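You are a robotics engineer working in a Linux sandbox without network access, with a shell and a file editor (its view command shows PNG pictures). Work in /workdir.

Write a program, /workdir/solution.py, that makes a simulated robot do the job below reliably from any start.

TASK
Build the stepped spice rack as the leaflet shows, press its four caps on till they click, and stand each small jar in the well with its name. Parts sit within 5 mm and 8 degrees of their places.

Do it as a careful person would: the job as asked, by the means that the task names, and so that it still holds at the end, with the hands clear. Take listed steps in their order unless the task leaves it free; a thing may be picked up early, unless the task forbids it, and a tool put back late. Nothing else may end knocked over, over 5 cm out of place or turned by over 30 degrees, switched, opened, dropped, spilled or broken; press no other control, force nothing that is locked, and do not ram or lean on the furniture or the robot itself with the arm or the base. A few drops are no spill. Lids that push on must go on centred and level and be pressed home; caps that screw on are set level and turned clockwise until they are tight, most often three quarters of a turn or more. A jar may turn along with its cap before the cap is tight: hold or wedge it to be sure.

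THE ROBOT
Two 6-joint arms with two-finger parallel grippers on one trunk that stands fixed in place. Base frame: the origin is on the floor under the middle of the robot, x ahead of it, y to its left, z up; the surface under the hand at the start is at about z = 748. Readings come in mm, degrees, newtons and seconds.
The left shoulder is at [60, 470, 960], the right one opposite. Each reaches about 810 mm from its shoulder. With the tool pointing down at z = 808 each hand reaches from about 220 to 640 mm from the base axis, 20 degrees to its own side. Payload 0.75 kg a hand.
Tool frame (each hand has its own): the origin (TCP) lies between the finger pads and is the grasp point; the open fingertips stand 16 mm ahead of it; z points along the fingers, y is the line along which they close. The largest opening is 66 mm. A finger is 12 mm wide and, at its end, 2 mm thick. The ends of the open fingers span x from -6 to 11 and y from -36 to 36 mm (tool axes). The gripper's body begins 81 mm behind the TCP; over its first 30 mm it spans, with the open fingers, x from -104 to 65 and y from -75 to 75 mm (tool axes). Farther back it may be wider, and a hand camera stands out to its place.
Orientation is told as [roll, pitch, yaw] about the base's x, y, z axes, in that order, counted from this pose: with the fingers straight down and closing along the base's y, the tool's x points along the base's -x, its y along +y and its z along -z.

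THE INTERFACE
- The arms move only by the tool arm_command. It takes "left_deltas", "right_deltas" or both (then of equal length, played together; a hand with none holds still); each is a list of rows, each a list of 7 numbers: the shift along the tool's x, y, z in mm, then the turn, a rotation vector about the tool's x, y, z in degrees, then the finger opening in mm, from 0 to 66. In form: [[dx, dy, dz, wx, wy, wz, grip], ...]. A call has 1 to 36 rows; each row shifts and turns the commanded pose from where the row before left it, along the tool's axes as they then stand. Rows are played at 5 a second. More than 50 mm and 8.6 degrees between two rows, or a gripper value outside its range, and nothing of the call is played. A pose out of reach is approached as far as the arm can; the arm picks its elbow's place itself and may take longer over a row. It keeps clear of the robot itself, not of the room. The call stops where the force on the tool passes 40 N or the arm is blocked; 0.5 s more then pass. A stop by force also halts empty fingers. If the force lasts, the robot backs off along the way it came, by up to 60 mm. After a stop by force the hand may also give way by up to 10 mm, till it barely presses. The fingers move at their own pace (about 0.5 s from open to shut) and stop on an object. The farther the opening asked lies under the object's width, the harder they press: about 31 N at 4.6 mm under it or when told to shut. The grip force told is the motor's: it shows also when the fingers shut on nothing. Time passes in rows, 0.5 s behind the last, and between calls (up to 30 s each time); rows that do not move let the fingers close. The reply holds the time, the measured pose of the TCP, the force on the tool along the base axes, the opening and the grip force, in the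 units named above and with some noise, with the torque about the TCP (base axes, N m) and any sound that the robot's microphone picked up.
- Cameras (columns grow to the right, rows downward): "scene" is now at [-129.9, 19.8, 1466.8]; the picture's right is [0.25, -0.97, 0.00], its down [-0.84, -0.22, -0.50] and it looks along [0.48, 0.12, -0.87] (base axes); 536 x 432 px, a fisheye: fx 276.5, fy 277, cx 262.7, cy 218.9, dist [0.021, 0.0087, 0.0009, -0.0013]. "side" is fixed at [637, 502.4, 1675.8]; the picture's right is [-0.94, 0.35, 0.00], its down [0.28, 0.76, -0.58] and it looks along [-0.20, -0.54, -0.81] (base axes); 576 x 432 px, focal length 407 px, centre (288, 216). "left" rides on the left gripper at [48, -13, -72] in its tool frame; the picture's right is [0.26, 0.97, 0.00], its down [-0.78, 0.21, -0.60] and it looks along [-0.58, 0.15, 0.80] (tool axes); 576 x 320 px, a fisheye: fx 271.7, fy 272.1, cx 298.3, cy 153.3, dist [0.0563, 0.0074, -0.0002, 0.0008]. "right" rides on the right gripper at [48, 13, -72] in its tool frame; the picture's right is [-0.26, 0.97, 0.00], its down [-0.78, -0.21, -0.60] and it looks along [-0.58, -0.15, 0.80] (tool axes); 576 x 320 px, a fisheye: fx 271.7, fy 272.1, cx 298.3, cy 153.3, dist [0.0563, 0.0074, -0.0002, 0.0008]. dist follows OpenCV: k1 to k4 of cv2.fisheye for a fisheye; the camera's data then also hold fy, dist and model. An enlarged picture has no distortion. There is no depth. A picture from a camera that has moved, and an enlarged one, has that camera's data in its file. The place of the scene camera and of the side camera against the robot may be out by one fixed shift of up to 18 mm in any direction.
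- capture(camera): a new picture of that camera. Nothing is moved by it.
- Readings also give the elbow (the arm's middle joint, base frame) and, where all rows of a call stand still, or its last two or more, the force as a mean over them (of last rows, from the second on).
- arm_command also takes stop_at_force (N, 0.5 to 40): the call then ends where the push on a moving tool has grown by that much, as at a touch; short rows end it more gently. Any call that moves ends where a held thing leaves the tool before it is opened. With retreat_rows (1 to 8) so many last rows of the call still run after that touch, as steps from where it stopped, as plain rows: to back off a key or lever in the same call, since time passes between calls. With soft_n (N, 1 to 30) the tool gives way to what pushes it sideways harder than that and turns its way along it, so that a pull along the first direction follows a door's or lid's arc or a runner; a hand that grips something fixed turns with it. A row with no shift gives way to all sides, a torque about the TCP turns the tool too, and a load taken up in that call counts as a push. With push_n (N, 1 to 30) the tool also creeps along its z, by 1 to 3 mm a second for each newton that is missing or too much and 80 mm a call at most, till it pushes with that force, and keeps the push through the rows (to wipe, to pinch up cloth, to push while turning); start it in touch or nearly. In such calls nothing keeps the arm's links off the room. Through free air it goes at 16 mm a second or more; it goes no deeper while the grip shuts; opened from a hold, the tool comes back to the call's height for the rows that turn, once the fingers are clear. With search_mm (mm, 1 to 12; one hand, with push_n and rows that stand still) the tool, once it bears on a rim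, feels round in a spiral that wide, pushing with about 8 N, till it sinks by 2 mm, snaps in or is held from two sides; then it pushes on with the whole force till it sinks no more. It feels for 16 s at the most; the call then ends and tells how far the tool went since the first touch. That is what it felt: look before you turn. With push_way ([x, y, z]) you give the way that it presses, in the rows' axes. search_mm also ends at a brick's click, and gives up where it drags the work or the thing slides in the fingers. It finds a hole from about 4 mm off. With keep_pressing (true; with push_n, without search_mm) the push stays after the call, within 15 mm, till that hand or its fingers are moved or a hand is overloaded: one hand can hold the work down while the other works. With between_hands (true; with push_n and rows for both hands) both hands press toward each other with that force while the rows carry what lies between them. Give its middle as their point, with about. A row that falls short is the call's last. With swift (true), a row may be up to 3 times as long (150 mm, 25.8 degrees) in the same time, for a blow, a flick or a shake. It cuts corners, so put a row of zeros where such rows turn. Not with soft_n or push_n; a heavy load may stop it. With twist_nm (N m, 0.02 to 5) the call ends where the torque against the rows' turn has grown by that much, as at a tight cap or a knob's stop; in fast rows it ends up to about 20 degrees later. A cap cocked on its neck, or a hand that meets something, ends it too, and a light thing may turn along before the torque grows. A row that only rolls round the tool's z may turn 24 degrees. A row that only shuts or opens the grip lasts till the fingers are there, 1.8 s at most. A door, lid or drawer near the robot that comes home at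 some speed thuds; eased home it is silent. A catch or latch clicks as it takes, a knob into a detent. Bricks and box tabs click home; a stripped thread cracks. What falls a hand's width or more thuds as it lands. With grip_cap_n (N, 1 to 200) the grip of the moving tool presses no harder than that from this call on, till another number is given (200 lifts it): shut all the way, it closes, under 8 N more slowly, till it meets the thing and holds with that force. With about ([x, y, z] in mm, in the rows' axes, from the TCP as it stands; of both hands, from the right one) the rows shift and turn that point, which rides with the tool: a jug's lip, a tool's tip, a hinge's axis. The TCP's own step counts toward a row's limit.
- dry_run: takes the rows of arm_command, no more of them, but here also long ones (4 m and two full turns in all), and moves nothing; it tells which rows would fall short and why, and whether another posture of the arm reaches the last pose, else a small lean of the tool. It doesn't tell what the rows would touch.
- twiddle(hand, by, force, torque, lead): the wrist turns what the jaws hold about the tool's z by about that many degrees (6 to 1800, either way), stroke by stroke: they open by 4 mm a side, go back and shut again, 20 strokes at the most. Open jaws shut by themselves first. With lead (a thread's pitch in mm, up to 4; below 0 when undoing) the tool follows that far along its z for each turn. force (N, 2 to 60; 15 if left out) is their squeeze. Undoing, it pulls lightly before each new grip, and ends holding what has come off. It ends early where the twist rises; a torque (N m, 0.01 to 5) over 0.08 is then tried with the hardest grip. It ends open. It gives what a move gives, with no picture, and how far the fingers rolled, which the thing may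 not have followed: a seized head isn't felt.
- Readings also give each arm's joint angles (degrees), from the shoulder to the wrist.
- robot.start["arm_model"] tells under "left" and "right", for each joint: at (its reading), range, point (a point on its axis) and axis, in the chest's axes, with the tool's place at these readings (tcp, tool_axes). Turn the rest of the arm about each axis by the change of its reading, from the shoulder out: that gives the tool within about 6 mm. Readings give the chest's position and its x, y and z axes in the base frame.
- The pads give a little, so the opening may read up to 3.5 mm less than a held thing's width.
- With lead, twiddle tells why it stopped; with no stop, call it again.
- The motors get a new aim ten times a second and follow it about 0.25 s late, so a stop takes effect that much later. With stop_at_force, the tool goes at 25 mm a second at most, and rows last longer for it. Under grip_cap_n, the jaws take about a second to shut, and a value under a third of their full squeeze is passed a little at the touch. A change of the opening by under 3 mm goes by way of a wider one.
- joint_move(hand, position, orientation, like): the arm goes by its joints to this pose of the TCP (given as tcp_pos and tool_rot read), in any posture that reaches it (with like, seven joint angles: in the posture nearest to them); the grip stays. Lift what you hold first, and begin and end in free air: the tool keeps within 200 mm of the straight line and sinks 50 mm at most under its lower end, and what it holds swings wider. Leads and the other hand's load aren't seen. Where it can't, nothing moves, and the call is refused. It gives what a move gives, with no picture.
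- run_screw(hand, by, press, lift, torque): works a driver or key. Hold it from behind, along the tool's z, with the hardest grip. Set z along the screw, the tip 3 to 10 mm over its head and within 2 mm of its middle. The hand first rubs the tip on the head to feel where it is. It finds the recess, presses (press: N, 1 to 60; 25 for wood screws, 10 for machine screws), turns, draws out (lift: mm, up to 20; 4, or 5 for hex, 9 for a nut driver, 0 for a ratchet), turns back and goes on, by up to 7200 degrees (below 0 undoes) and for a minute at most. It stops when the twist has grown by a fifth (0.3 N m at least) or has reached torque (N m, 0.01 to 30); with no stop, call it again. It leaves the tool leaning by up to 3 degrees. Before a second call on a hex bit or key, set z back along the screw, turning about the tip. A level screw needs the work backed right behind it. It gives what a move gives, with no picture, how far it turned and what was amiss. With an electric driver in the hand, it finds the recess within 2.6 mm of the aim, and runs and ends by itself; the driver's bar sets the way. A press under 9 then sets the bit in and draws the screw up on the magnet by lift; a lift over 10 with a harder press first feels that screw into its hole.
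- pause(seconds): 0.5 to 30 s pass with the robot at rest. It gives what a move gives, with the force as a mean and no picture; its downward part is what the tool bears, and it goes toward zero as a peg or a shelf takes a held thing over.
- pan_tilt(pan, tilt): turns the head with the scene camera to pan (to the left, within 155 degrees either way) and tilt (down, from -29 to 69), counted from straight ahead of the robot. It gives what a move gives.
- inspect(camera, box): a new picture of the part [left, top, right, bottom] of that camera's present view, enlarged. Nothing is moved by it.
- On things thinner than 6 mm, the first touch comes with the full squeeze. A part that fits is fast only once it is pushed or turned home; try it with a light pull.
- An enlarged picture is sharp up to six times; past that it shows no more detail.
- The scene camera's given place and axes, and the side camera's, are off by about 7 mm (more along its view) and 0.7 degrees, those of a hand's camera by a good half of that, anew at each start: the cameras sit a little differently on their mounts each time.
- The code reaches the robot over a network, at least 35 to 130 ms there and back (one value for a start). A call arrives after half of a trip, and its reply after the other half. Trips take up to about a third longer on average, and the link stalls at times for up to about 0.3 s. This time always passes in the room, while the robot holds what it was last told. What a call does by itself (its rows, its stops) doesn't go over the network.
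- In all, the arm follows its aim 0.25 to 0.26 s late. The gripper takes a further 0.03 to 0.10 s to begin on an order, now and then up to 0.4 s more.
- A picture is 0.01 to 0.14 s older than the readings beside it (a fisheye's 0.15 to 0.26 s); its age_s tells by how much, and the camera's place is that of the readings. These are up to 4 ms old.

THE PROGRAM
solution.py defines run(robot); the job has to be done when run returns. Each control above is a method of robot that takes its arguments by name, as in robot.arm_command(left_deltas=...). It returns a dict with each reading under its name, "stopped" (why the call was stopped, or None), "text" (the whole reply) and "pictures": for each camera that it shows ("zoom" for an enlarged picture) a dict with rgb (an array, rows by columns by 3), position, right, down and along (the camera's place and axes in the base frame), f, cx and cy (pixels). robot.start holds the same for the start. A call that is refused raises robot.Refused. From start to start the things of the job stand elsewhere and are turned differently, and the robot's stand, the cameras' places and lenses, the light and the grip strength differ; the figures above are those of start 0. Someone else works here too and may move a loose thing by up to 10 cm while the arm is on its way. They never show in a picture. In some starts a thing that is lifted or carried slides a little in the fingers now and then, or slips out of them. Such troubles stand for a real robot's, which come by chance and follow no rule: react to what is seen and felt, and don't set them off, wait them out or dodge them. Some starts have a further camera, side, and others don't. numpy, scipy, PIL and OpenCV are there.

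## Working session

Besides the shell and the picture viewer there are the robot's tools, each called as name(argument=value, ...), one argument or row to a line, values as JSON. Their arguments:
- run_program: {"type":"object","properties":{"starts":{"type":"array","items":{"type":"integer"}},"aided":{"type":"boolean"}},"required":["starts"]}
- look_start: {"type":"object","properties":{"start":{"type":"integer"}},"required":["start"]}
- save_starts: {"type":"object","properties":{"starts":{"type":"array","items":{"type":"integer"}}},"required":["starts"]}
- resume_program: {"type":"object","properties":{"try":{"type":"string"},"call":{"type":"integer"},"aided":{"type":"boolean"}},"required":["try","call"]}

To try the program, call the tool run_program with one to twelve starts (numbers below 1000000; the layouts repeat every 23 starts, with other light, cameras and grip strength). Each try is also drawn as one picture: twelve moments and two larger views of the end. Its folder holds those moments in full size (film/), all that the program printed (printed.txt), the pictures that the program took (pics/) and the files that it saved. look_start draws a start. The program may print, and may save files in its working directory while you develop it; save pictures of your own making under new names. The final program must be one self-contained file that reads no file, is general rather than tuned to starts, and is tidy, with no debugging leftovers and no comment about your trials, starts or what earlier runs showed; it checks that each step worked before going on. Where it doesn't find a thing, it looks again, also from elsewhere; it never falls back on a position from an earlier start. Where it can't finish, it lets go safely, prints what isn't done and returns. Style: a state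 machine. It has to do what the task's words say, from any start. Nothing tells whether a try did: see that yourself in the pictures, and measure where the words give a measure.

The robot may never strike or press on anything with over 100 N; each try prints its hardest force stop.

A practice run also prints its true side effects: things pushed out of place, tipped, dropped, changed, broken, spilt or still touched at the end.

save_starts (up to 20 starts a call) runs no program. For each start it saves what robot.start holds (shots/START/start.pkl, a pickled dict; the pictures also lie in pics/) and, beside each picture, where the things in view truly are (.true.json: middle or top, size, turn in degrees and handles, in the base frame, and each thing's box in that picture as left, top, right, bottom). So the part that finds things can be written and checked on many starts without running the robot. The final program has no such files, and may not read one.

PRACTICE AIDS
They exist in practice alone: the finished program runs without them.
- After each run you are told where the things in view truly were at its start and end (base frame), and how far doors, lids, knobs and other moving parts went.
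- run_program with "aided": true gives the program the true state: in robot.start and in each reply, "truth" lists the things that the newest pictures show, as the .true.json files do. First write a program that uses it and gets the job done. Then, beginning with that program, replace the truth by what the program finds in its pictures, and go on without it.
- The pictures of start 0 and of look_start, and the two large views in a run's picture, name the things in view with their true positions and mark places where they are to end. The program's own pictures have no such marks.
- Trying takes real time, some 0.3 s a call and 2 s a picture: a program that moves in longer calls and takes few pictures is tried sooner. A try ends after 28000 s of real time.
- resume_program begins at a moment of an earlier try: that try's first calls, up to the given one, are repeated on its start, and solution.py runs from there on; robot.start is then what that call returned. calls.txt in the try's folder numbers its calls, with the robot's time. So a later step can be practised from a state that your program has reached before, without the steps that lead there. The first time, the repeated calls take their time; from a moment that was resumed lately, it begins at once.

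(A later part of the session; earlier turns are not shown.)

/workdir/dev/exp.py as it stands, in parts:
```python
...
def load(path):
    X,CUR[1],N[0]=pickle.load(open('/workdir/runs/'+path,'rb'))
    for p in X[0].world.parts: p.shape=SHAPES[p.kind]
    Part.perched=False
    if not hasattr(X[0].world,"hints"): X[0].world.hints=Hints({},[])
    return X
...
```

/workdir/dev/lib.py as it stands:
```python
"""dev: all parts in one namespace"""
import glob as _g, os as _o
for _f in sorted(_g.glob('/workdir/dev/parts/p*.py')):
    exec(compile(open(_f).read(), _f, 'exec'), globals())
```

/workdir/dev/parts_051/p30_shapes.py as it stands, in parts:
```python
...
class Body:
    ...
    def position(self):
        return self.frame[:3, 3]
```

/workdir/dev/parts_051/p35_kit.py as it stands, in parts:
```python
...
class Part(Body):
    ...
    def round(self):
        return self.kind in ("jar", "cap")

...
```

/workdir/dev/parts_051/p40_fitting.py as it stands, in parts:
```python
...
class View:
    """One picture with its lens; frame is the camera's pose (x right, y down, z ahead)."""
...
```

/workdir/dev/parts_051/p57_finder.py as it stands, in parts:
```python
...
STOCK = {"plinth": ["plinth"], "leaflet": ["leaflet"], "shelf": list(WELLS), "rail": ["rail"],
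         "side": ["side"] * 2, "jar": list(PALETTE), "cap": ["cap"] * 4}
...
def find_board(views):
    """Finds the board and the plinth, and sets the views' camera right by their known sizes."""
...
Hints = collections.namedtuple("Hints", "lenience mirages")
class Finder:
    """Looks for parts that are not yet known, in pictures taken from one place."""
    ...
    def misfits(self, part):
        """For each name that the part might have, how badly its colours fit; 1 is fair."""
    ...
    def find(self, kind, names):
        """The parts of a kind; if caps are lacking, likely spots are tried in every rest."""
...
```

```bash
cd /workdir; sed -n 420,740p dev/parts/p90_machine.py; cat dev/mont.py
```

```text
    def holding(self):
        return self.arm.width > self.transfer.grasp.width - 6.0

    def swing(self):
        """By how many degrees the part has turned in the fingers."""
        return length(twist_between(self.transfer.grasp.tool, self.arm.grasp)[3:])

    def as_held(self):
        """A planner for the part as it now sits in the fingers."""
        return Planner([self.arm], self.part, self.world.obstacles(self.part),
                       [Grasp(self.arm.grasp, self.transfer.grasp.width, 0.0)])

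    def weigh_up(self, doubts=(), rivals=(), head=False):
        """Measures how the part sits in the fingers; false if that cannot be seen."""
        arm, part = self.arm, self.part
        part.frame = arm.load
        tips, across = place(arm.tool, FINGERTIP), arm.tool[:3, 1]
        axes = about_z(yaw_of(across[:, None]) - 90.0)
        shift = (0.7, 1.5, 1.5) if part.round else (1.7, 1.2, 1.7)
        doubt = part.doubt(shift, (1.0, 2.5, 1.0), pose(tips, axes))
        slid = [shifted(part.frame, -depth * UP) for depth in (5.0, 10.0, 15.0, 21.0)
                if part.kind != "cap"]
        axis = across * math.copysign(1.0, np.cross(part.middle - tips, -UP) @ across)
        angles = [-9, -4.5, 4.5, 9, 14, 19, 25] + [-35, -25, -17, 35] * (part.kind == "jar")
        swung = [nudged(part.frame, np.r_[0, 0, 0, angle * axis], tips) for angle in angles]
        fit = self.world.look(arm, [doubt, *doubts], part if head or not part.round else None,
                              [*rivals, *slid, *swung, *part.lookalikes()])
        return bool(fit) and not any(group in fit.doubted for group in ([part], self.world.rack()))

    def carry(self):
        """Takes the part to over its seat, or puts it down where it can be taken anew."""
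        world, arm, part, end = self.world, self.arm, self.part, self.transfer.end
        if self.transfer.final:
            self.socket = Socket(self.seat, world.rack(), inverse(self.goal) @ end)
            world.transit(arm, arm.lifted(self.socket.approach(12.0) @ arm.grasp, 13.0))
            return self.insert
        world.transit(arm, arm.lifted(end @ arm.grasp, 25.0))
        if not self.weigh_up() and not self.holding():
            return self.recover
        arm.column(end @ arm.grasp, 25.0, -1.0)
        self.let_go(shifted(end, (arm.load - end)[:3, 3] * (1, 1, 0)))
        fit = world.look(arm, [part.resting_doubt()])
        return self.choose if fit and not fit.doubted else self.lose

    def let_go(self, frame):
        arm, part = self.arm, self.part
        tool, part.frame, part.perched = arm.tool, frame, False
        arm.grip(Terrain(self.world.obstacles(part)).opening(tool, self.transfer.grasp.width))
        arm.held = None
        arm.column(tool, 0.0, 35.0)

    # Mounting it

    def insert(self):
        """Lines the part up over its seat by sight, works it in, and sees whether it went in."""
        arm, part, socket, joint = self.arm, self.part, self.socket, self.socket.joint
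        self.tries.update([(self.seat, "insert"), (self.seat, self.transfer.grasp)])
        attempt = self.tries[self.seat, "insert"]
        head = attempt > 1 and part.kind != "cap"
        if not self.again(self.transfer, 6):
            return self.recover
        if not self.weigh_up(socket.doubts(), head=head):
            if not self.holding() or not self.again((self.transfer, "unseen"), 2):
                return self.recover
            arm.go(shifted(arm.tool, 6.0 * UP))
            return self.insert
        if self.swing() > 10.0 and not self.as_held().rate(arm, socket.over(0.0))[0, 0] < 9.0:
            return self.recover
        sunk = joint.entry - socket.miss(arm.load)[:, 2].min()
        if sunk > 0.0:
            arm.column(arm.tool, 0.0, sunk + 10.0)
        if part.kind == "rail":
            return self.tap
        ways = [socket.way_in(first, attempt) for first in range(socket.count)]
        first = int(np.argmin([arm.effort(way[0] @ arm.grasp, place(socket.plinth.frame, foot))
                               for way, foot in zip(ways, self.seat.feet)]))
        hover, *way = ways[first]
        if part.kind == "shelf" and socket.miss(arm.load)[:, 2].max() > joint.entry + 15.0:
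            arm.go(socket.approach(11.0) @ arm.grasp)
        for _ in range(3):
            arm.go(hover @ arm.grasp)
            error = socket.miss(arm.load) - socket.miss(hover)
            log("  hover miss", first, error.round(1).tolist())
            if np.abs(error[first, :2]).max() < 0.9:
                break
        arm.slide([frame @ arm.grasp for frame in way])
        felt = arm.load
        log("  felt", socket.miss(felt).round(1).tolist())
        seen = self.weigh_up(socket.doubts(), socket.rivals(joint.tried), head)
        log("  IN?", seen, socket.miss(arm.load).round(1).tolist())
        signs = [arm.load] * seen + [felt] * part.round
        if not (self.holding() and signs and socket.has_taken(signs, attempt)):
            arm.slide([frame @ arm.grasp for frame in socket.way_out(arm.load)])
            askew = part.kind == "cap" and not (seen and self.swing() < 7.0)
            return self.recover if askew else self.insert
        if joint.tried:
            heights = np.linspace(joint.tried, -1.5, round(joint.tried / 3) + 2)[1:]
            arm.slide([socket.over(height) @ arm.grasp for height in heights])
            log("  sunk", socket.miss(arm.load).round(1).tolist())
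        self.let_go(socket.over(0.0))
        return self.check

    def felt_height(self):
        """How far over their place the fingertips have stopped."""
        home = self.socket.over(0.0) @ self.arm.grasp
        return (place(self.arm.tool, FINGERTIP) - place(home, FINGERTIP))[2]

    def tap(self):
        """Taps the rail on the ears of the posts, ever a little aside, till its notches take them.

        Sliding it along would not do, as the posts sway with it.
        """
        arm, socket = self.arm, self.socket
        for aside in self.TAPS:
            spot = EAR * BACK + aside * LEFT
            over, *down = (socket.frame(spot + height * UP) @ arm.grasp
                           for height in (24.5, 22.0, 19.5, 18.5, 18.0))
            arm.go(over)
            arm.slide(down, np.outer((0.0, 0.0, 3.5, 7.0), -UP))
            log("  tap", aside, "%.1f" % self.felt_height(), socket.miss(arm.load).round(1).tolist())
            if self.felt_height() < 15.0:
                return functools.partial(self.sink, aside)
            arm.slide([down[0], over])
        return self.insert

    def sink(self, aside):
        """Draws the rail across the ears till the near end drops in; shuffles the far end in."""
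        arm, socket = self.arm, self.socket
        for start, end in ((EAR, -4.5), (0.0, 5.5), (0.0, -6.0)):
            path = Path(start * BACK + aside * LEFT + 9.0 * UP).move((end - start) * BACK, 11)
            path.move(-end * BACK, 4).move(-6.0 * UP, 3)
            arm.slide([socket.frame(offsets) @ arm.grasp for offsets in path.offsets], -3.0 * UP)
            log("  sweep", end, "%.1f" % self.felt_height(), socket.miss(arm.load).round(1).tolist())
            if self.felt_height() < 7.5:
                break
        else:
            arm.slide([frame @ arm.grasp for frame in socket.way_out(arm.load)])
            return self.insert
        path = Path(aside * LEFT)
        for reach in (3.0,) if self.again("sink", 1) else (6.0, 3.0):
            path.sweep(reach * LEFT)
        arm.slide([socket.frame(offsets) @ arm.grasp for offsets in path.offsets], -5.0 * UP)
        arm.slide([socket.frame(aside * LEFT) @ arm.grasp] * 2)
        tool, across = arm.tool, arm.tool[:3, 1]
        log("  home", "%.1f" % self.felt_height(), socket.miss(arm.load).round(1).tolist())
        arm.grip(self.transfer.grasp.width + 5.0)
        path = Path(np.zeros(3))
        for reach in (3.4, 4.3, 5.2):
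            path.sweep(reach * across)
        arm.slide([shifted(tool, offset) for offset in path.offsets])
        self.let_go(socket.over(0.0))
        return self.check

    def check(self):
        """Sees whether the part stays in its seat; a doubtful sight is checked from elsewhere."""
        world, arm, part, socket = self.world, self.arm, self.part, self.socket
        sightings = []
        for number, view in enumerate(range(int(part.kind == "side"), 4)):
            part.frame = socket.over(0.0)
            if view and not world.visit(arm, part.middle, view, socket.broadside):
                break
            wide = 2.5, 8.0 if part.kind == "jar" else 3.0
            play = part.doubt(*(wide if number > part.round else (1.2, 0.9)))
            head = part if view or not part.round else None
            fit = world.look(arm, [play, *socket.doubts()], head, socket.rivals(0.0)[1:])
            if fit and [part] not in fit.doubted:
                log("  STAYS", socket.miss(part.frame).round(1).tolist())
                home = socket.holds(part.frame, socket.joint.home)
                merit = fit.merit(fit.unknowns[0])
                sure = home and (part.round or merit > 1.0)
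                sightings.append((merit + sure, home, part.frame))
                if sure or sum(not home for _, home, _ in sightings) == 2:
                    break
        if not sightings:
            return self.lose
        _, home, part.frame = max(sightings, key=lambda sighting: sighting[0])
        if home:
            self.seat.part, part.seated = part, self.seat.frame @ socket.spin
        awkward = part.kind == "jar" and self.tries[self.seat, "insert"] > 1
        return self.inspect if home and awkward else self.choose

    def reopen(self, seat):
        """Takes a seat up again, as its part may not sit right."""
        self.seat, self.part = seat, seat.part
        self.part.seated = seat.part = None
        self.socket = Socket(seat, self.world.rack(), np.eye(4))
        self.pressed.discard(self.part)

    def capped(self):
        return [seat for seat in reversed(self.seats) if seat.kind == "cap" and seat.part]

    def clicks_owed(self):
        """How many of the caps that are on have not clicked, or were heard to come off again."""
        sounds = self.world.robot.sounds
        return len(self.capped()) - sounds["snap"] + sounds["pop"]

    def unclicked(self):
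        """Seats of the caps not yet pressed; while a click is owed, of all, least tried first."""
        if self.clicks_owed() <= 0:
            return [seat for seat in self.capped() if seat.part not in self.pressed]
        pops = self.world.robot.sounds["pop"]
        return sorted(self.capped(), key=lambda seat: self.tries[seat, "press", pops])

    def press(self):
        """Presses a cap with shut fingertips till it clicks; a cocked one, off its middle."""
        world, seat, owed = self.world, self.unclicked()[0], self.clicks_owed()
        cap, socket = seat.part, Socket(seat, world.rack(), np.eye(4))
        turn = seat, "press", world.robot.sounds["pop"]
        self.tries.update(["press", turn])
        self.transfer = world.touch([place(socket.over(0.0), CAP_HEIGHT * UP)], cap)
        if not self.transfer:
            return self.choose
        log("PRESS", seat.words, self.arm.hand, "%.1f" % self.transfer.cost, owed)
        arm, tool = self.arm, self.transfer.start @ self.transfer.grasp.tool
        touch = inverse(socket.over(0.0)) @ tool
        world.transit(arm, arm.lifted(tool, 25.0), 0.0)
        fit = world.look(arm, socket.doubts())
        if not fit or world.rack() in fit.doubted:
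            return self.recover
        around = [about_z(45.0 * self.tries[turn] + angle)[:, 0] for angle in (45, 225, 135, 315)]
        for aside in 2.8 * np.array([np.zeros(3), *around]):
            tool = shifted(socket.over(0.0) @ touch, aside)
            height = self.bear_down(tool, owed)
            clicked = self.clicks_owed() < owed
            if clicked or owed <= 0 or not -6.0 < height < 4.5:
                break
        arm.column(tool, 8.0, 30.0)
        if clicked or -6.0 < height < 4.5:
            self.pressed.add(cap)
            self.tries[turn] += 2 * clicked
            return self.choose
        self.reopen(seat)
        cap.frame = socket.over(height)
        return self.check if height < 0.0 else self.choose

    def bear_down(self, tool, owed):
        """Pushes down harder and harder until a click; tells how far over the pose the hand was."""
        arm = self.arm
        arm.go(shifted(tool, 8.0 * UP))
        arm.column(tool, 8.0, 0.0)
        for force in self.PRESSING:
            arm.lean(tool, -force * UP)
            height = (arm.tool - tool)[2, 3]
            log("  press", force, (arm.tool - tool)[:3, 3], arm.force)
            if self.clicks_owed() < owed or height < -6.0:
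                break
        arm.relax()
        arm.column(tool, 0.0, 8.0)
        return height

    # Troubles, and the end

    def recover(self):
        """Backs off after something unforeseen; a part still held is put down to be taken anew."""
        world = self.world
        if not self.again("recover", 8):
            return self.finish
        for arm in world.arms:
            if not arm.parked:
                arm.relax()
                if arm.held and (self.jammed or not self.holding()):
                    world.parts.remove(arm.held)
                    arm.held = None
                if not arm.held and arm.width > arm.opening + 3.0:
                    arm.grip(min(arm.width + 8.0, FULL_OPENING))
                arm.column(arm.tool, 0.0, 90.0 if arm.held else 30.0)
                arm.swing(arm.q)
        if not world.rack():
            return self.survey
        if not any(arm.held for arm in world.arms):
            return self.search
        moved = world.follow_rack(world.screened([world.head.zoom(world.one("plinth"), 100.0)]))
        return self.carry if moved and self.transfer.final else self.put_down

    def put_down(self):
        """Finds a place for the held part."""
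        transfer = self.as_held().put_down(self.origin)
        if not transfer:
            return self.finish
        self.transfer = transfer
        return self.carry

    def inspect(self):
        """With the hands away, sees that the last jar or, at the end, each jar stands straight."""
        world = self.world
        world.park()
        world.follow_rack(world.screened([world.head.zoom(world.one("plinth"), 30.0)]))
        for seat in [self.seat] if self.seat else self.seats:
            due = seat.kind == "jar" and self.tries[seat, "reset"] < 2
            if due and not world.confirms(seat.part):
                self.tries[seat, "reset"] += 1
                self.reopen(seat)
                self.part.perched = True
                return self.choose
        if self.seat:
            return self.choose
        return self.finish if self.home is None else self.put_back

    def finish(self):
        """Lets go of anything still held, takes the hands away, and tells what is not done."""
        world = self.world
            if any(arm.held for arm in world.arms):
                arm, terrain = self.arm, Terrain(world.obstacles(self.part))
                drop = world.clearance(arm, terrain, arm.q[None], 0.0, arm.width)
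                arm.column(shifted(arm.tool, -max(drop, 0.0) * UP), max(drop, 0.0), 0.0)
                self.let_go(arm.load)
            world.park()
        undone = [seat.words for seat in self.seats if seat.part is None]
        undone += ["click of a cap"] * self.clicks_owed()
        if self.home is not None and length(world.one("plinth").position - self.home) > 25.0:
            undone.append("pushing the rack back")
        print("Not done: " + ", ".join(undone) if undone else "The rack is built and filled.")


def run(robot):
    builder = Builder(robot)
    builder.run(builder.survey)
import sys,cv2,numpy as np
def mont(files,cols,out,scale=1.0,label=True):
    ims=[cv2.imread(f) if isinstance(f,str) else f for f in files]
    ims=[cv2.resize(i,None,fx=scale,fy=scale,interpolation=cv2.INTER_CUBIC if scale>1 else cv2.INTER_AREA) for i in ims]
    h=max(i.shape[0] for i in ims);w=max(i.shape[1] for i in ims)
    rows=(len(ims)+cols-1)//cols
    M=np.zeros((rows*h,cols*w,3),np.uint8)
    for k,i in enumerate(ims):
        if label and isinstance(files[k],str):
            t=files[k].split('/'); t=t[-1][:-4]+(' '+t[-3][-10:] if len(t)>2 else '')
            cv2.putText(i,t,(2,12),0,0.45,(0,0,0),3);cv2.putText(i,t,(2,12),0,0.45,(0,255,255),1)
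        M[k//cols*h:k//cols*h+i.shape[0],k%cols*w:k%cols*w+i.shape[1]]=i
    cv2.imwrite(out,M)
if __name__=='__main__':
    mont(sys.argv[4:],int(sys.argv[2]),sys.argv[1],float(sys.argv[3]))
```

View /workdir/runs/051_start150/film.png

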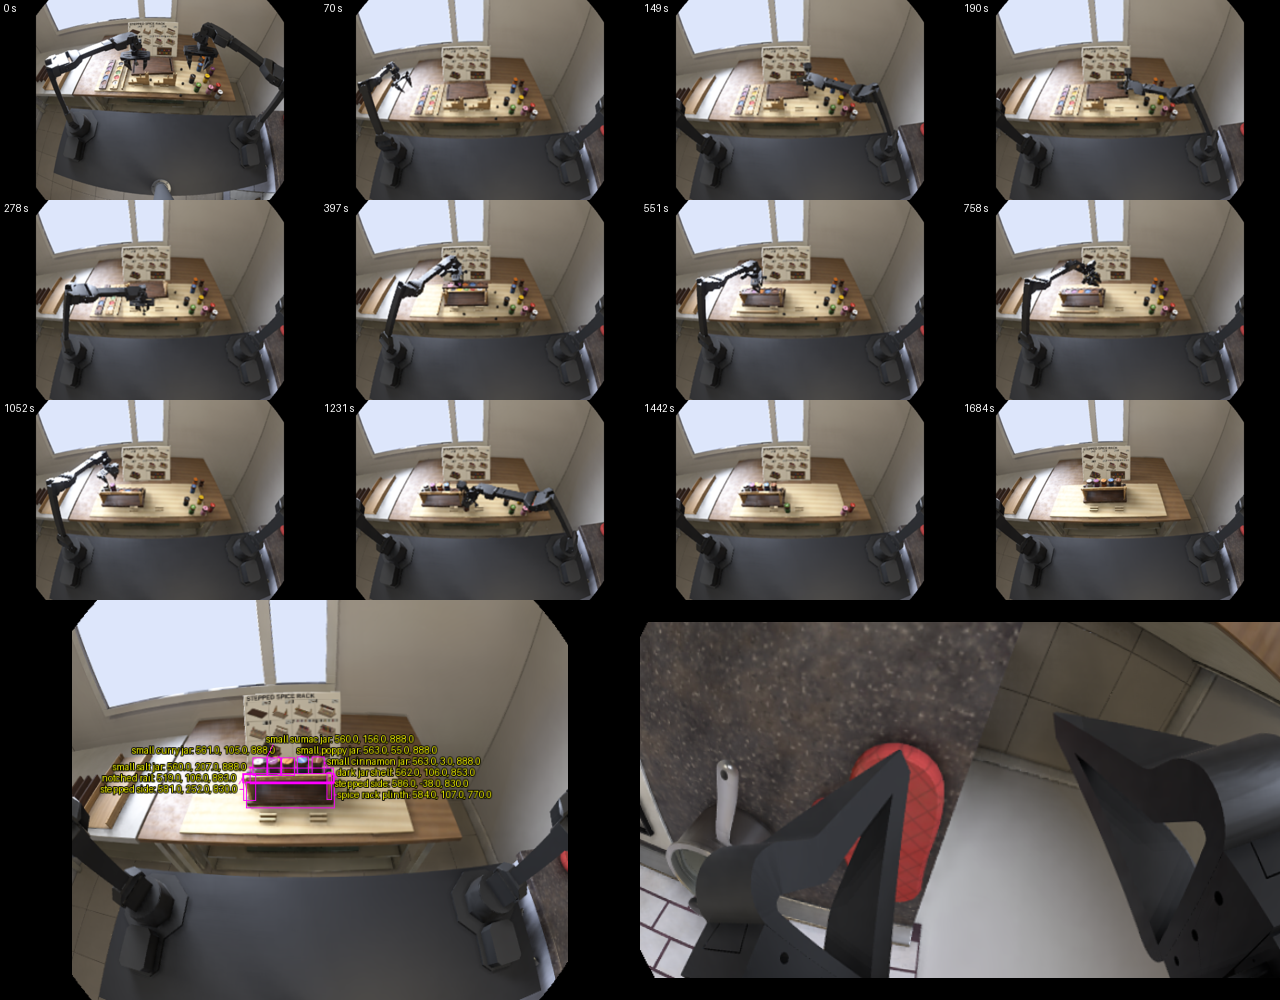

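```bash
cd /workdir; cat dev/exp.py; ls dev; cat runs/051_start150/pics/006_zoom.json; head -60 runs/051_start150/calls.txt | cut -c1-150; ls runs/051_start150/pics | wc -l
```

```text
"""dev helpers for experiments"""
from viz import *
import lib,time,os
START=int(os.getcwd().split('start')[-1]) if 'start' in os.getcwd() else 0
if 'start' in os.getcwd(): LOGFILE[0]=open('log.txt','w')
def truth(r):
    t=r.get('truth') or []; return t['things'] if isinstance(t,dict) else t
N=[0]
def shown(self,fit):
    N[0]+=1; cv2.imwrite('fit%03d.jpg'%N[0],np.hstack([np.pad(i,((0,(536 if len(fit.views)>1 else len(i))-len(i)),(0,0),(0,0))) for i in [draw(v,fit.bodies) for v in fit.views]]))
    f=lambda t:'('+' '.join('%.1f'%x for x in t).replace('-0.0','0').replace('0.0','0')+')'
    log('   look %d sup %.2f %d'%(N[0],*fit.support()),*['| cam '+f(u.twist) if isinstance(u.members[0],View) else '| %s %.2f %d w%.2f %s'%(u.members[0].name,*fit.support(*u.members),fit.weakest(u),f(u.twist)) for u in fit.unknowns if len(u.members)>1 or not isinstance(u.members[0],View)])
World.shown=shown
def rel(A,B):
    D=inverse(A)@B; return np.r_[D[:3,3],rotation_vector(D[:3,:3])]
CUR=[None,0]
class Replay:
    '''offline robot: plays back the replies of a run (or only its pictures)'''
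    Refused=KeyError
    def __init__(s,run):
        s.dir='/workdir/runs/'+run; s.R={}; s.start=None
        import glob
        ns=[int(l.split()[0]) for l in open(s.dir+'/calls.txt') if 'capture' in l or 'inspect' in l]
        ps=sorted(glob.glob(s.dir+'/pics/*.png'),key=lambda p:int(p.split('/')[-1].split('_')[0])); s.P=dict(zip(ns[::-1],ps[::-1]))
        try:
            o=open(s.dir+'/replies.pkl','rb')
            while True: n,k,kw,r=pickle.load(o); s.R[n]=k,r
        except (EOFError,FileNotFoundError): pass
    def __getattr__(s,k):
        import glob,json
        def f(**kw):
            n=CUR[1]; k0,r=s.R.get(n,(k,{'text':'','pictures':{}}))
            assert k0==k,(n,k0,k)
            for p in [s.P[n]] if n in s.P else []:
                c=p[:-4].split('_')[-1]
                if c not in r['pictures']:
                    j=json.load(open(p[:-4]+'.json')); r['pictures'][c]=j
                r['pictures'][c]['rgb']=cv2.imread(p)[:,:,::-1]
            return r
        return f
def replay(run,call):
    import sys
    sys.modules['__main__'].Refused=KeyError; os.chdir('/workdir/v'); LOGFILE[0]=sys.stdout; attach(Replay(run)); World.PICTURE_DELAY=0
    return load('%s/ckpt_%d.pkl'%(run,call))
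class Proxy:
    def __getattr__(s,k):
        if k.startswith('__'): raise AttributeError(k)
        v=getattr(CUR[0],k)
        if k in('start','Refused'): return v
        def f(*a,**kw):
            CUR[1]+=1; r=v(*a,**kw)
            if not isinstance(CUR[0],Replay):
                with open('replies.pkl','ab') as o: pickle.dump((CUR[1],k,kw,{**r,'pictures':{c:{a:b for a,b in p.items() if a!='rgb'} for c,p in r.get('pictures',{}).items()}}),o)
            if r.get('stopped'): log('   STOP',k,r['stopped'])
            for line in r['text'].split('\n'):
                if 'sound' in line.lower() or 'heard' in line.lower(): log('   TEXT',line[:200])
            return r
        return f
def attach(robot): CUR[0]=robot; return Proxy()
def save(X,tag,quiet=False): pickle.dump((X,CUR[1],N[0]),open('ckpt_%s.pkl'%tag,'wb'))
def load(path):
    X,CUR[1],N[0]=pickle.load(open('/workdir/runs/'+path,'rb'))
    for p in X[0].world.parts: p.shape=SHAPES[p.kind]
    Part.perched=False
    if not hasattr(X[0].world,"hints"): X[0].world.hints=Hints({},[])
    return X
def _gs(self):
    d=dict(self.__dict__); d.pop('tone',None); d.pop('reply',None); return d
def _ss(self,d):
    self.__dict__.update(d); self.tone=cv2.GaussianBlur(self.rgb.astype(np.float32)+24.0,(0,0),0.7)
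View.__getstate__=_gs; View.__setstate__=_ss
T0=time.time()
def checkpoint(self,state):
    state=getattr(state,"func",state)
    t=self.world.arms[0].reply.get('time_s',0),self.world.arms[1].reply.get('time_s',0)
    if state.__name__ in ('choose','recover','search'):
        save((self,state.__name__),str(CUR[1]),quiet=True)
    log('[%s call %d t %.0f cpu %.0f real %.0f]'%(state.__name__,CUR[1],max(t),time.process_time(),time.time()-T0))
    if STOP[0] and STOP[0](self,state.__name__): raise SystemExit
STOP=[None]
Builder.checkpoint=checkpoint
def go(robot,ckpt=None,stop=None):
    robot=attach(robot); cv2.setNumThreads(1); STOP[0]=stop
    if ckpt:
        B,name=load(ckpt); B.tries.clear()
    else: B,name=Builder(robot),'survey'
    try: B.run(getattr(B,name))
    except SystemExit: pass
    except Exception:
        import traceback; log(traceback.format_exc()); print(traceback.format_exc()[-300:])
__pycache__
allmock.sh
build.py
cam22.pkl
capx.py
crop.py
data.py
drop.py
e1.py
e2.py
e3.py
e4.py
e5.py
e6.py
exp.py
kitparam.py
lg.sh
lib.py
lst.py
mem.sh
mock.py
mont.py
par.sh
parts
parts_025
parts_026
parts_029
parts_029b
parts_031
parts_037
parts_038
parts_040
parts_044
parts_050
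parts_051
plot.py
railx.py
raw.py
rp.py
stats.py
stub.py
sub.py
t1.py
t10.py
t11.py
t12.py
t13.py
t14.py
t15.py
t16.py
t17.py
t18.py
t19.py
t2.py
t20.py
t21.py
t22.py
t23.py
t24.py
t25.py
t26.py
t27.py
t28.py
t29.py
t3.py
t30.py
t31.py
t32.py
t33.py
t34.py
t35.py
t36.py
t37.py
t38.py
t39.py
t4.py
t40.py
t41.py
t42.py
t43.py
t44.py
t45.py
t46.py
t47.py
t5.py
t50.py
t51.py
t52.py
t53.py
t54.py
t55.py
t56.py
t57.py
t58.py
t59.py
t6.py
t60.py
t61.py
t62.py
t63.py
t64.py
t65.py
t66.py
t67.py
t68.py
t69.py
t6b.py
t7.py
t70.py
t71.py
t72.py
t73.py
t74.py
t75.py
t76.py
t77.py
t8.py
t9.py
viz.py
{"position": [-110.8, -0.1, 1485.2], "right": [-0.0008, -1.0, 0.0], "down": [-0.7443, 0.0006, -0.6679], "along": [0.6679, -0.0005, -0.7443], "f": 1118.3, "cx": 1036.5, "cy": 363.4, "age_s": 0.183}1 3.0 s joint_move
2 6.1 s joint_move
3 7.2 s pan_tilt
4 7.3 s capture
5 7.3 s inspect
6 7.3 s inspect
7 7.4 s inspect
8 7.5 s inspect
9 7.5 s inspect
10 7.6 s inspect
11 7.6 s inspect
12 7.7 s inspect
13 7.7 s inspect
14 7.8 s inspect
15 43.1 s arm_command
16 43.6 s capture
17 49.8 s arm_command
18 50.4 s capture
19 52.8 s arm_command
20 53.5 s joint_move
21 54.1 s capture
22 60.5 s arm_command
23 61.0 s capture
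24 63.1 s arm_command
25 63.7 s capture
26 70.0 s arm_command
27 70.5 s capture
28 74.2 s arm_command
29 74.8 s capture
30 79.2 s arm_command
31 85.7 s arm_command
32 86.2 s capture
33 93.5 s arm_command
34 94.0 s capture
35 96.5 s arm_command
36 97.0 s capture
37 105.0 s arm_command
38 105.8 s arm_command
39 106.3 s capture
40 108.5 s arm_command
41 109.0 s capture
42 137.7 s arm_command
43 138.3 s capture
44 138.3 s inspect
45 140.8 s arm_command
46 141.4 s capture
47 142.4 s arm_command
48 143.7 s arm_command
49 149.1 s arm_command
50 149.6 s capture
51 149.7 s inspect
52 151.0 s joint_move
53 151.8 s joint_move
54 152.5 s joint_move
55 159.3 s arm_command
56 159.8 s capture
57 159.9 s inspect
58 161.8 s arm_command
59 163.2 s arm_command
60 164.8 s arm_command
550
```

```bash
cd /workdir; python dev/mont.py v/m.png 2 1.3 runs/051_start150/pics/0{09,10,14,15}_zoom.png; cat dev/stub.py; cat dev/build.py
```

```text
import sys,os; sys.path.insert(0,'/workdir/dev')
os.environ['OMP_NUM_THREADS']='1'
from exp import go
def run(robot): go(robot)
"""parts -> /workdir/solution.py (or the path given), without the development lines"""
import ast,glob,re,sys
HEAD='''"""Builds the stepped spice rack as its leaflet shows, and stands each jar in its well.

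The head camera finds the parts, and the hand cameras measure each part and its seat from close by,
calibrating the arms as they go. A planner picks the hand, the hold and any hand-over. The state
machine at the end of the file fetches, mounts and checks one part after another.
"""

'''
text='\n\n'.join(open(f).read().strip('\n')+'\n' for f in sorted(glob.glob('/workdir/dev/parts/p*.py')))
text=''.join(l for l in text.splitlines(True) if not l.rstrip().endswith('# DEV'))
lines=text.split('\n'); drop=set()
for node in ast.walk(ast.parse(text)):
    if isinstance(node,ast.Expr) and isinstance(node.value,ast.Call) and getattr(node.value.func,'id','')=='log':
        drop|=set(range(node.lineno-1,node.end_lineno))
text='\n'.join(l for i,l in enumerate(lines) if i not in drop)
text=re.sub(r'\n{4,}','\n\n\n',text); text=re.sub(r'\n\n\n(    )',r'\n\n\1',text)
text=HEAD+text
ast.parse(text); assert not re.search(r'(?<![\w.])log\(',text) and 'DEV' not in text
out=sys.argv[1] if len(sys.argv)>1 else '/workdir/solution.py'
open(out,'w').write(text)
print(out,text.count('\n'),'lines; long:',[i+1 for i,l in enumerate(text.split('\n')) if len(l)>100])
```

View /workdir/v/m.png

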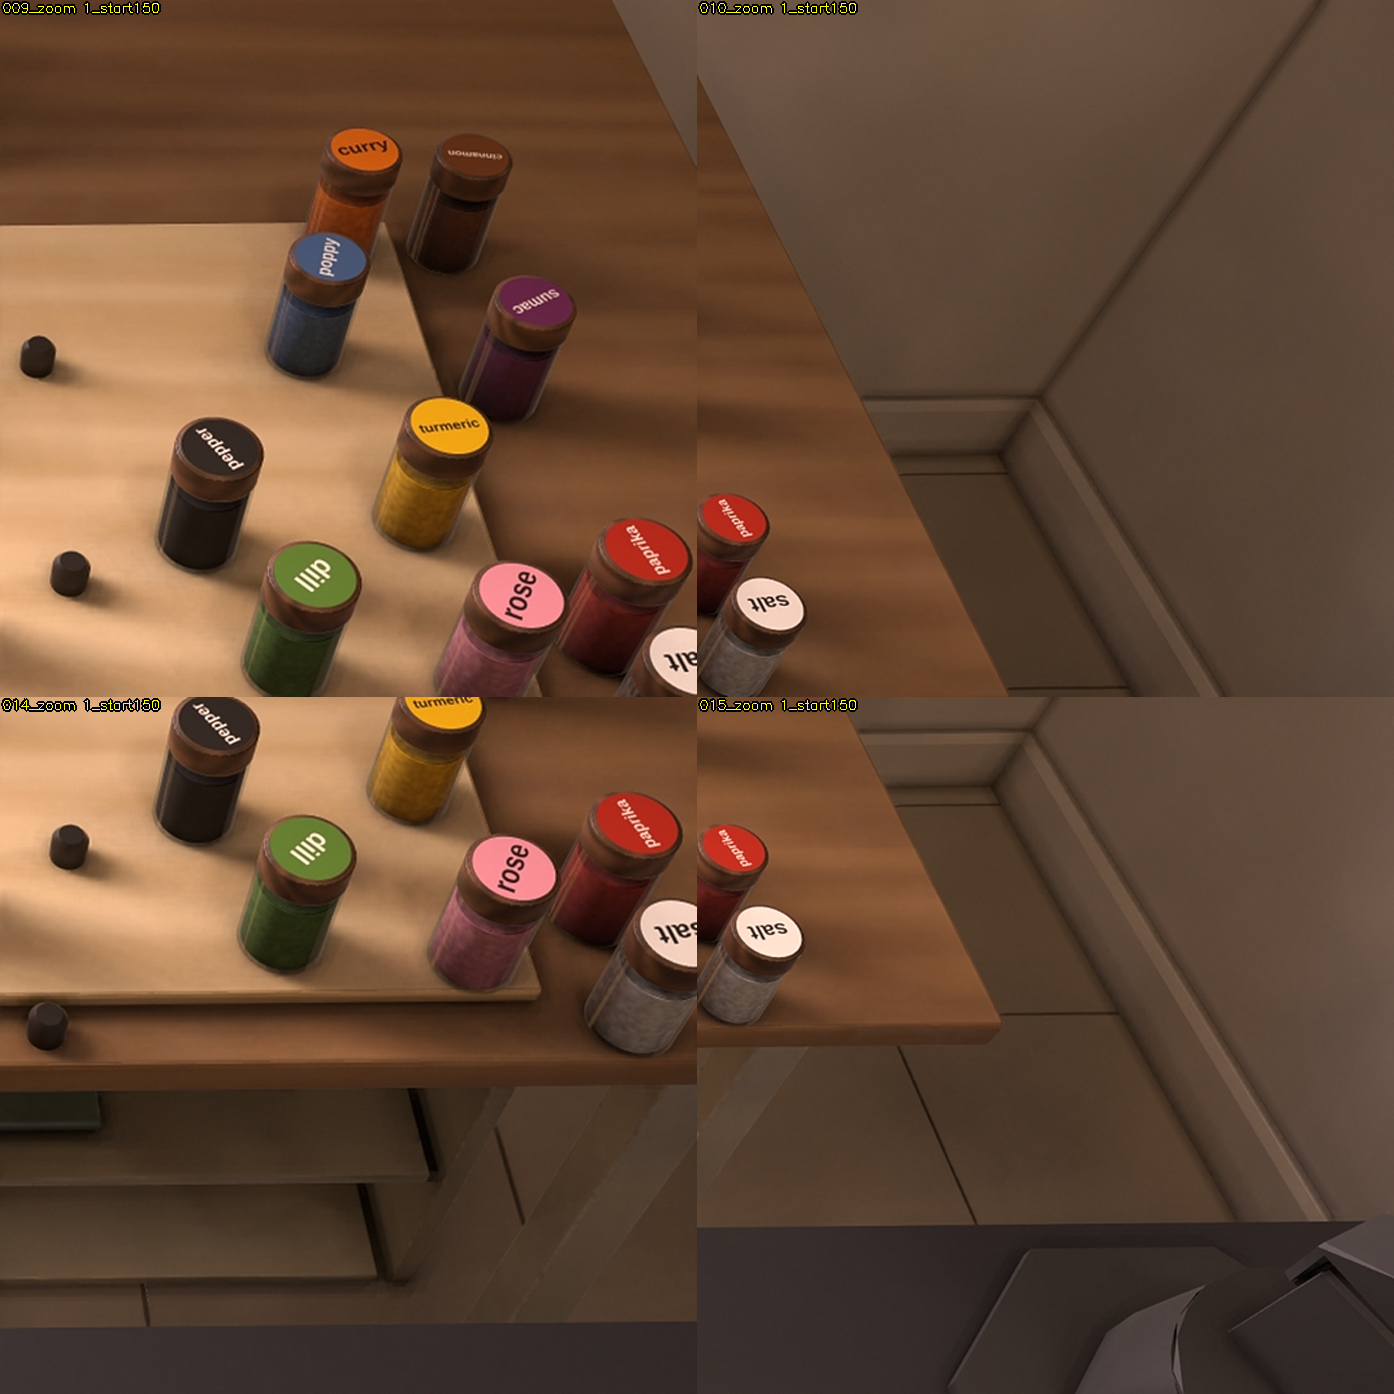

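```bash
cd /workdir/dev; cat t77.py | head -40; cat lib.py | head -40; cat > t78.py <<'E'
from exp import *
import glob,json,sys
def view(p):
    j=json.load(open(p[:-4]+'.json')); j['rgb']=cv2.imread(p)[:,:,::-1]; return View(j)
run=sys.argv[1]
ps=sorted(glob.glob('/workdir/runs/%s/pics/*_zoom.png'%run),key=lambda p:int(p.split('/')[-1].split('_')[0]))[:10]
views=[view(p) for p in ps]
board=find_board(views)
F=Finder(views,[board],Hints({},[]))
for k in STOCK:
    f=F.find(k,STOCK[k])
    if k=='jar':
        for p in f: print(p.name,p.position.round(),round(p.merit,2),np.round(p.why,2),sorted((round(v,1),n) for n,v in p.misfits.items())[:3])
        print([(round(m,2),p.position.round()) for m,p in F.rest])
E
time python t78.py 051_start150; grep -n "inspect" ../runs/051_start150/calls.txt | awk '{print $1}' | cut -d: -f1 | tr '\n' ' '
```

```text
from exp import *
World.shown=lambda s,f:None
for run,call in (('050_start137',532),('050_start138',519)):
  for nm in ('turmeric','curry','rose'):
    B,name=replay(run,call); W=B.world
    seat=[s for s in B.seats if s.name==nm][0]; B.reopen(seat); B.part.perched=True
    print(B.choose().__name__)
B,name=replay('050_start141',403); LOGFILE[0]=None; B.search(); W=B.world
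p=[p for p in W.parts if p.name=='pepper'][0]; arm=W.arms[1]; T=Terrain(W.obstacles(p))
tools=((p.frame@SYMMETRIES['jar'])[:,None]@np.array([g.tool for g in GRASPS['jar']])).reshape(-1,4,4)
q=arm.calibration.rough_joints(tools); ok=np.isfinite(strain(q))
for t,s,f in zip(tools[ok],strain(q[ok]),T.finger_gap(tools[ok],44,0)):
    if f>-4: print(t[2,1:3].round(2),s.round(1),f.round(1))
"""dev: all parts in one namespace"""
import glob as _g, os as _o
for _f in sorted(_g.glob('/workdir/dev/parts/p*.py')):
    exec(compile(open(_f).read(), _f, 'exec'), globals())
dill [ 415. -237.  760.] 0.76 [0.81 2.4 ] [(np.float64(2.4), 'dill'), (np.float64(7.6), 'cinnamon'), (np.float64(13.5), 'turmeric')]
cinnamon [ 712. -382.  748.] 0.7 [0.76 2.59] [(np.float64(2.6), 'cinnamon'), (np.float64(3.8), 'paprika'), (np.float64(5.6), 'curry')]
curry [ 442. -328.  780.] 0.69 [0.69 1.56] [(np.float64(1.6), 'paprika'), (np.float64(1.7), 'curry'), (np.float64(2.3), 'cinnamon')]
sumac [ 598. -384.  748.] 0.67 [0.76 3.43] [(np.float64(3.4), 'sumac'), (np.float64(6.9), 'rose'), (np.float64(9.0), 'cinnamon')]
poppy [ 619. -283.  760.] 0.68 [0.76 3.09] [(np.float64(3.1), 'poppy'), (np.float64(3.8), 'salt'), (np.float64(4.2), 'pepper')]
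pepper [ 491. -208.  760.] 0.65 [0.72 2.8 ] [(np.float64(2.8), 'cinnamon'), (np.float64(2.9), 'pepper'), (np.float64(7.0), 'rose')]
paprika [ 438. -391.  748.] 0.63 [0.72 3.29] [(np.float64(3.3), 'paprika'), (np.float64(15.0), 'curry'), (np.float64(20.3), 'cinnamon')]
turmeric [ 694. -314.  780.] 0.57 [0.57 1.49] [(np.float64(1.5), 'curry'), (np.float64(5.2), 'paprika'), (np.float64(5.5), 'turmeric')]
rose [ 378. -393.  747.] 0.57 [0.57 1.53] [(np.float64(1.5), 'rose'), (np.float64(2.3), 'salt'), (np.float64(8.4), 'cinnamon')]
[(np.float64(0.54), array([ 485., -307.,  781.])), (np.float64(0.51), array([ 504., -317.,  758.]))]
5 6 7 8 9 10 11 12 13 14 44 51 57 64 67 70 78 84 91 95 102 106 113 143 146 153 160 168 174 179 182 189 196 201 204 211 226 235 244 253 262 272 281 290 299 308 317 438 445 477 537 541 546 547 575 579 584 585 615 620 625 626 808 809 810 811 812 813 814 815 816 817 818 826 834 842 
real	0m24.892s
user	0m27.072s
sys	0m0.273s
```

```bash
cd /workdir/dev; for d in ../runs/*; do n=$(ls $d/ckpt_*.pkl 2>/dev/null | wc -l); p=$(ls $d/pics 2>/dev/null| wc -l); [ $n -gt 3 ] && [ $p -gt 60 ] && echo -n "$(basename $d) "; done; echo; sed -n 1,110p parts/p40_fitting.py
```

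```text
033_start102 033_start103 033_start105 033_start106 033_start107 033_start108 033_start109 033_start110 033_start111 033_start112 038_start104 038_start113 038_start114 038_start115 038_start116 038_start117 038_start118 038_start119 038_start120 038_start121 038_start122 038_start130 039_start122 040_start113 040_start115 040_start116 040_start117 040_start118 040_start119 040_start120 040_start121 042_start121 043_start115 044_start123 044_start124 044_start125 044_start126 044_start127 044_start128 044_start129 044_start131 044_start132 044_start133 044_start134 044_start135 045_start125 046_start125 049_start125 050_start136 050_start137 050_start138 050_start139 050_start140 050_start141 050_start142 050_start143 050_start144 050_start145 050_start146 050_start147 
# ----------------------------------------------------------------------------------------------
# Pictures, and the fitting of known outlines to the edges in them
# ----------------------------------------------------------------------------------------------

class View:
    """One picture with its lens; frame is the camera's pose (x right, y down, z ahead)."""

    def __init__(self, picture, frame=None):
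        self.rgb = np.ascontiguousarray(picture["rgb"][:, :, :3])
        self.height, self.width = self.rgb.shape[:2]
        self.focal = np.array([picture["f"], picture.get("fy", picture["f"])], float)
        self.centre = np.array([picture["cx"], picture["cy"]], float)
        self.fisheye = picture["dist"] if picture.get("model") == "fisheye" else None
        if self.fisheye is None:
            self.centre -= 0.5
        axes = np.array([picture["right"], picture["down"], picture["along"]], float).T
        left, _, right = np.linalg.svd(axes)
        self.told = pose(picture["position"], left @ right)
        self.frame = self.told if frame is None else frame
        self.tone = cv2.GaussianBlur(self.rgb.astype(np.float32) + 24.0, (0, 0), 0.7)
        self.screens = []

    @property
    def position(self):
        return self.frame[:3, 3]

    def project(self, points):
        local = (np.asarray(points, float) - self.position) @ self.frame[:3, :3]
        if self.fisheye is None:
            flat = local[..., :2] / np.maximum(local[..., 2:], 1e-3)
        else:
            radius = np.maximum(np.linalg.norm(local[..., :2], axis=-1, keepdims=True), 1e-9)
            angle = np.arctan2(radius, local[..., 2:])
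            bent = angle * np.polyval([*self.fisheye[::-1], 1.0], angle**2)
            flat = local[..., :2] * bent / radius
        return flat * self.focal + self.centre

    def inside(self, pixels, border=3.0):
        return ((pixels[..., 0] > border) & (pixels[..., 0] < self.width - 1 - border)
                & (pixels[..., 1] > border) & (pixels[..., 1] < self.height - 1 - border))

    def sees(self, points, bodies, margin=-0.25):
        """Which points are in the picture and hidden by no body."""
        seen = self.inside(self.project(points))
        for body, grown in [(b, margin) for b in bodies] + self.screens:
            if seen.any():
                into = inverse(body.frame)
                seen[seen] = ~body.shape.blocks(place(into, self.position),
                                                place(into, points[seen]), grown)
        return seen

    def sample(self, image, pixels):
        grid = np.asarray(pixels, np.float32)
        flat = grid.reshape(-1, grid.shape[-2], 2) if grid.ndim > 2 else grid[None]
        values = cv2.remap(image, flat, None, cv2.INTER_LINEAR, borderMode=cv2.BORDER_REPLICATE)
        return values.reshape(grid.shape[:-1] + image.shape[2:])


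def spread(shift=0.0, turn=0.0):
    """Six standard deviations as a matrix that maps unit normal numbers to a twist."""
    return np.diag(np.r_[np.broadcast_to(shift, 3), np.broadcast_to(turn, 3)].astype(float))


def own_spread(frame, shift=0.0, turn=0.0):
    """As spread, along the frame's own axes."""
    return np.kron(np.eye(2), frame[:3, :3]) @ spread(shift, turn)


class Unknown:
    """One rigid displacement to be found, shared by some bodies or views."""

    def __init__(self, members, scatter, centre=None):
        self.members = members if isinstance(members, list) else [members]
        self.scatter = scatter[:, np.abs(scatter).max(axis=0) > 0.0]
        self.centre = self.members[0].position.copy() if centre is None else np.array(centre)
        self.twist = np.zeros(6)
        self.covariance = self.scatter @ self.scatter.T


class Fit:
    """Moves bodies and cameras until the bodies' outlines lie on edges in the pictures."""

    PITCH = 14.0
    NEAREST = 45.0
    EDGE_CONTRAST = 0.03
    EDGE_NOISE = 0.6

    def __init__(self, views, bodies, unknowns, screens=()):
        self.views, self.bodies, self.unknowns = views, bodies, unknowns
        self.screens = list(bodies) + list(screens)
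        self.origin = {m: m.frame for u in unknowns for m in u.members}
        stops = np.cumsum([0] + [u.scatter.shape[1] for u in unknowns])
        self.slots = [slice(a, b) for a, b in zip(stops, stops[1:])]
        self.state = np.zeros(stops[-1])
        self.covariance = np.eye(stops[-1])
        self.owner, self.matched = np.zeros(0, int), np.zeros(0, bool)
        self.random = np.random.default_rng(0)

    def apply(self, state):
        self.state = state
        for member, frame in self.origin.items():
            member.frame = frame
        for unknown, slot in zip(self.unknowns, self.slots):
            unknown.twist = unknown.scatter @ state[slot]
            for member in unknown.members:
                member.frame = nudged(member.frame, unknown.twist, unknown.centre)

    def probes(self, view):
        """Visible outline pieces: pixel, half length, normal, slope by state, and body."""
        points, halves, owner = [], [], []
```

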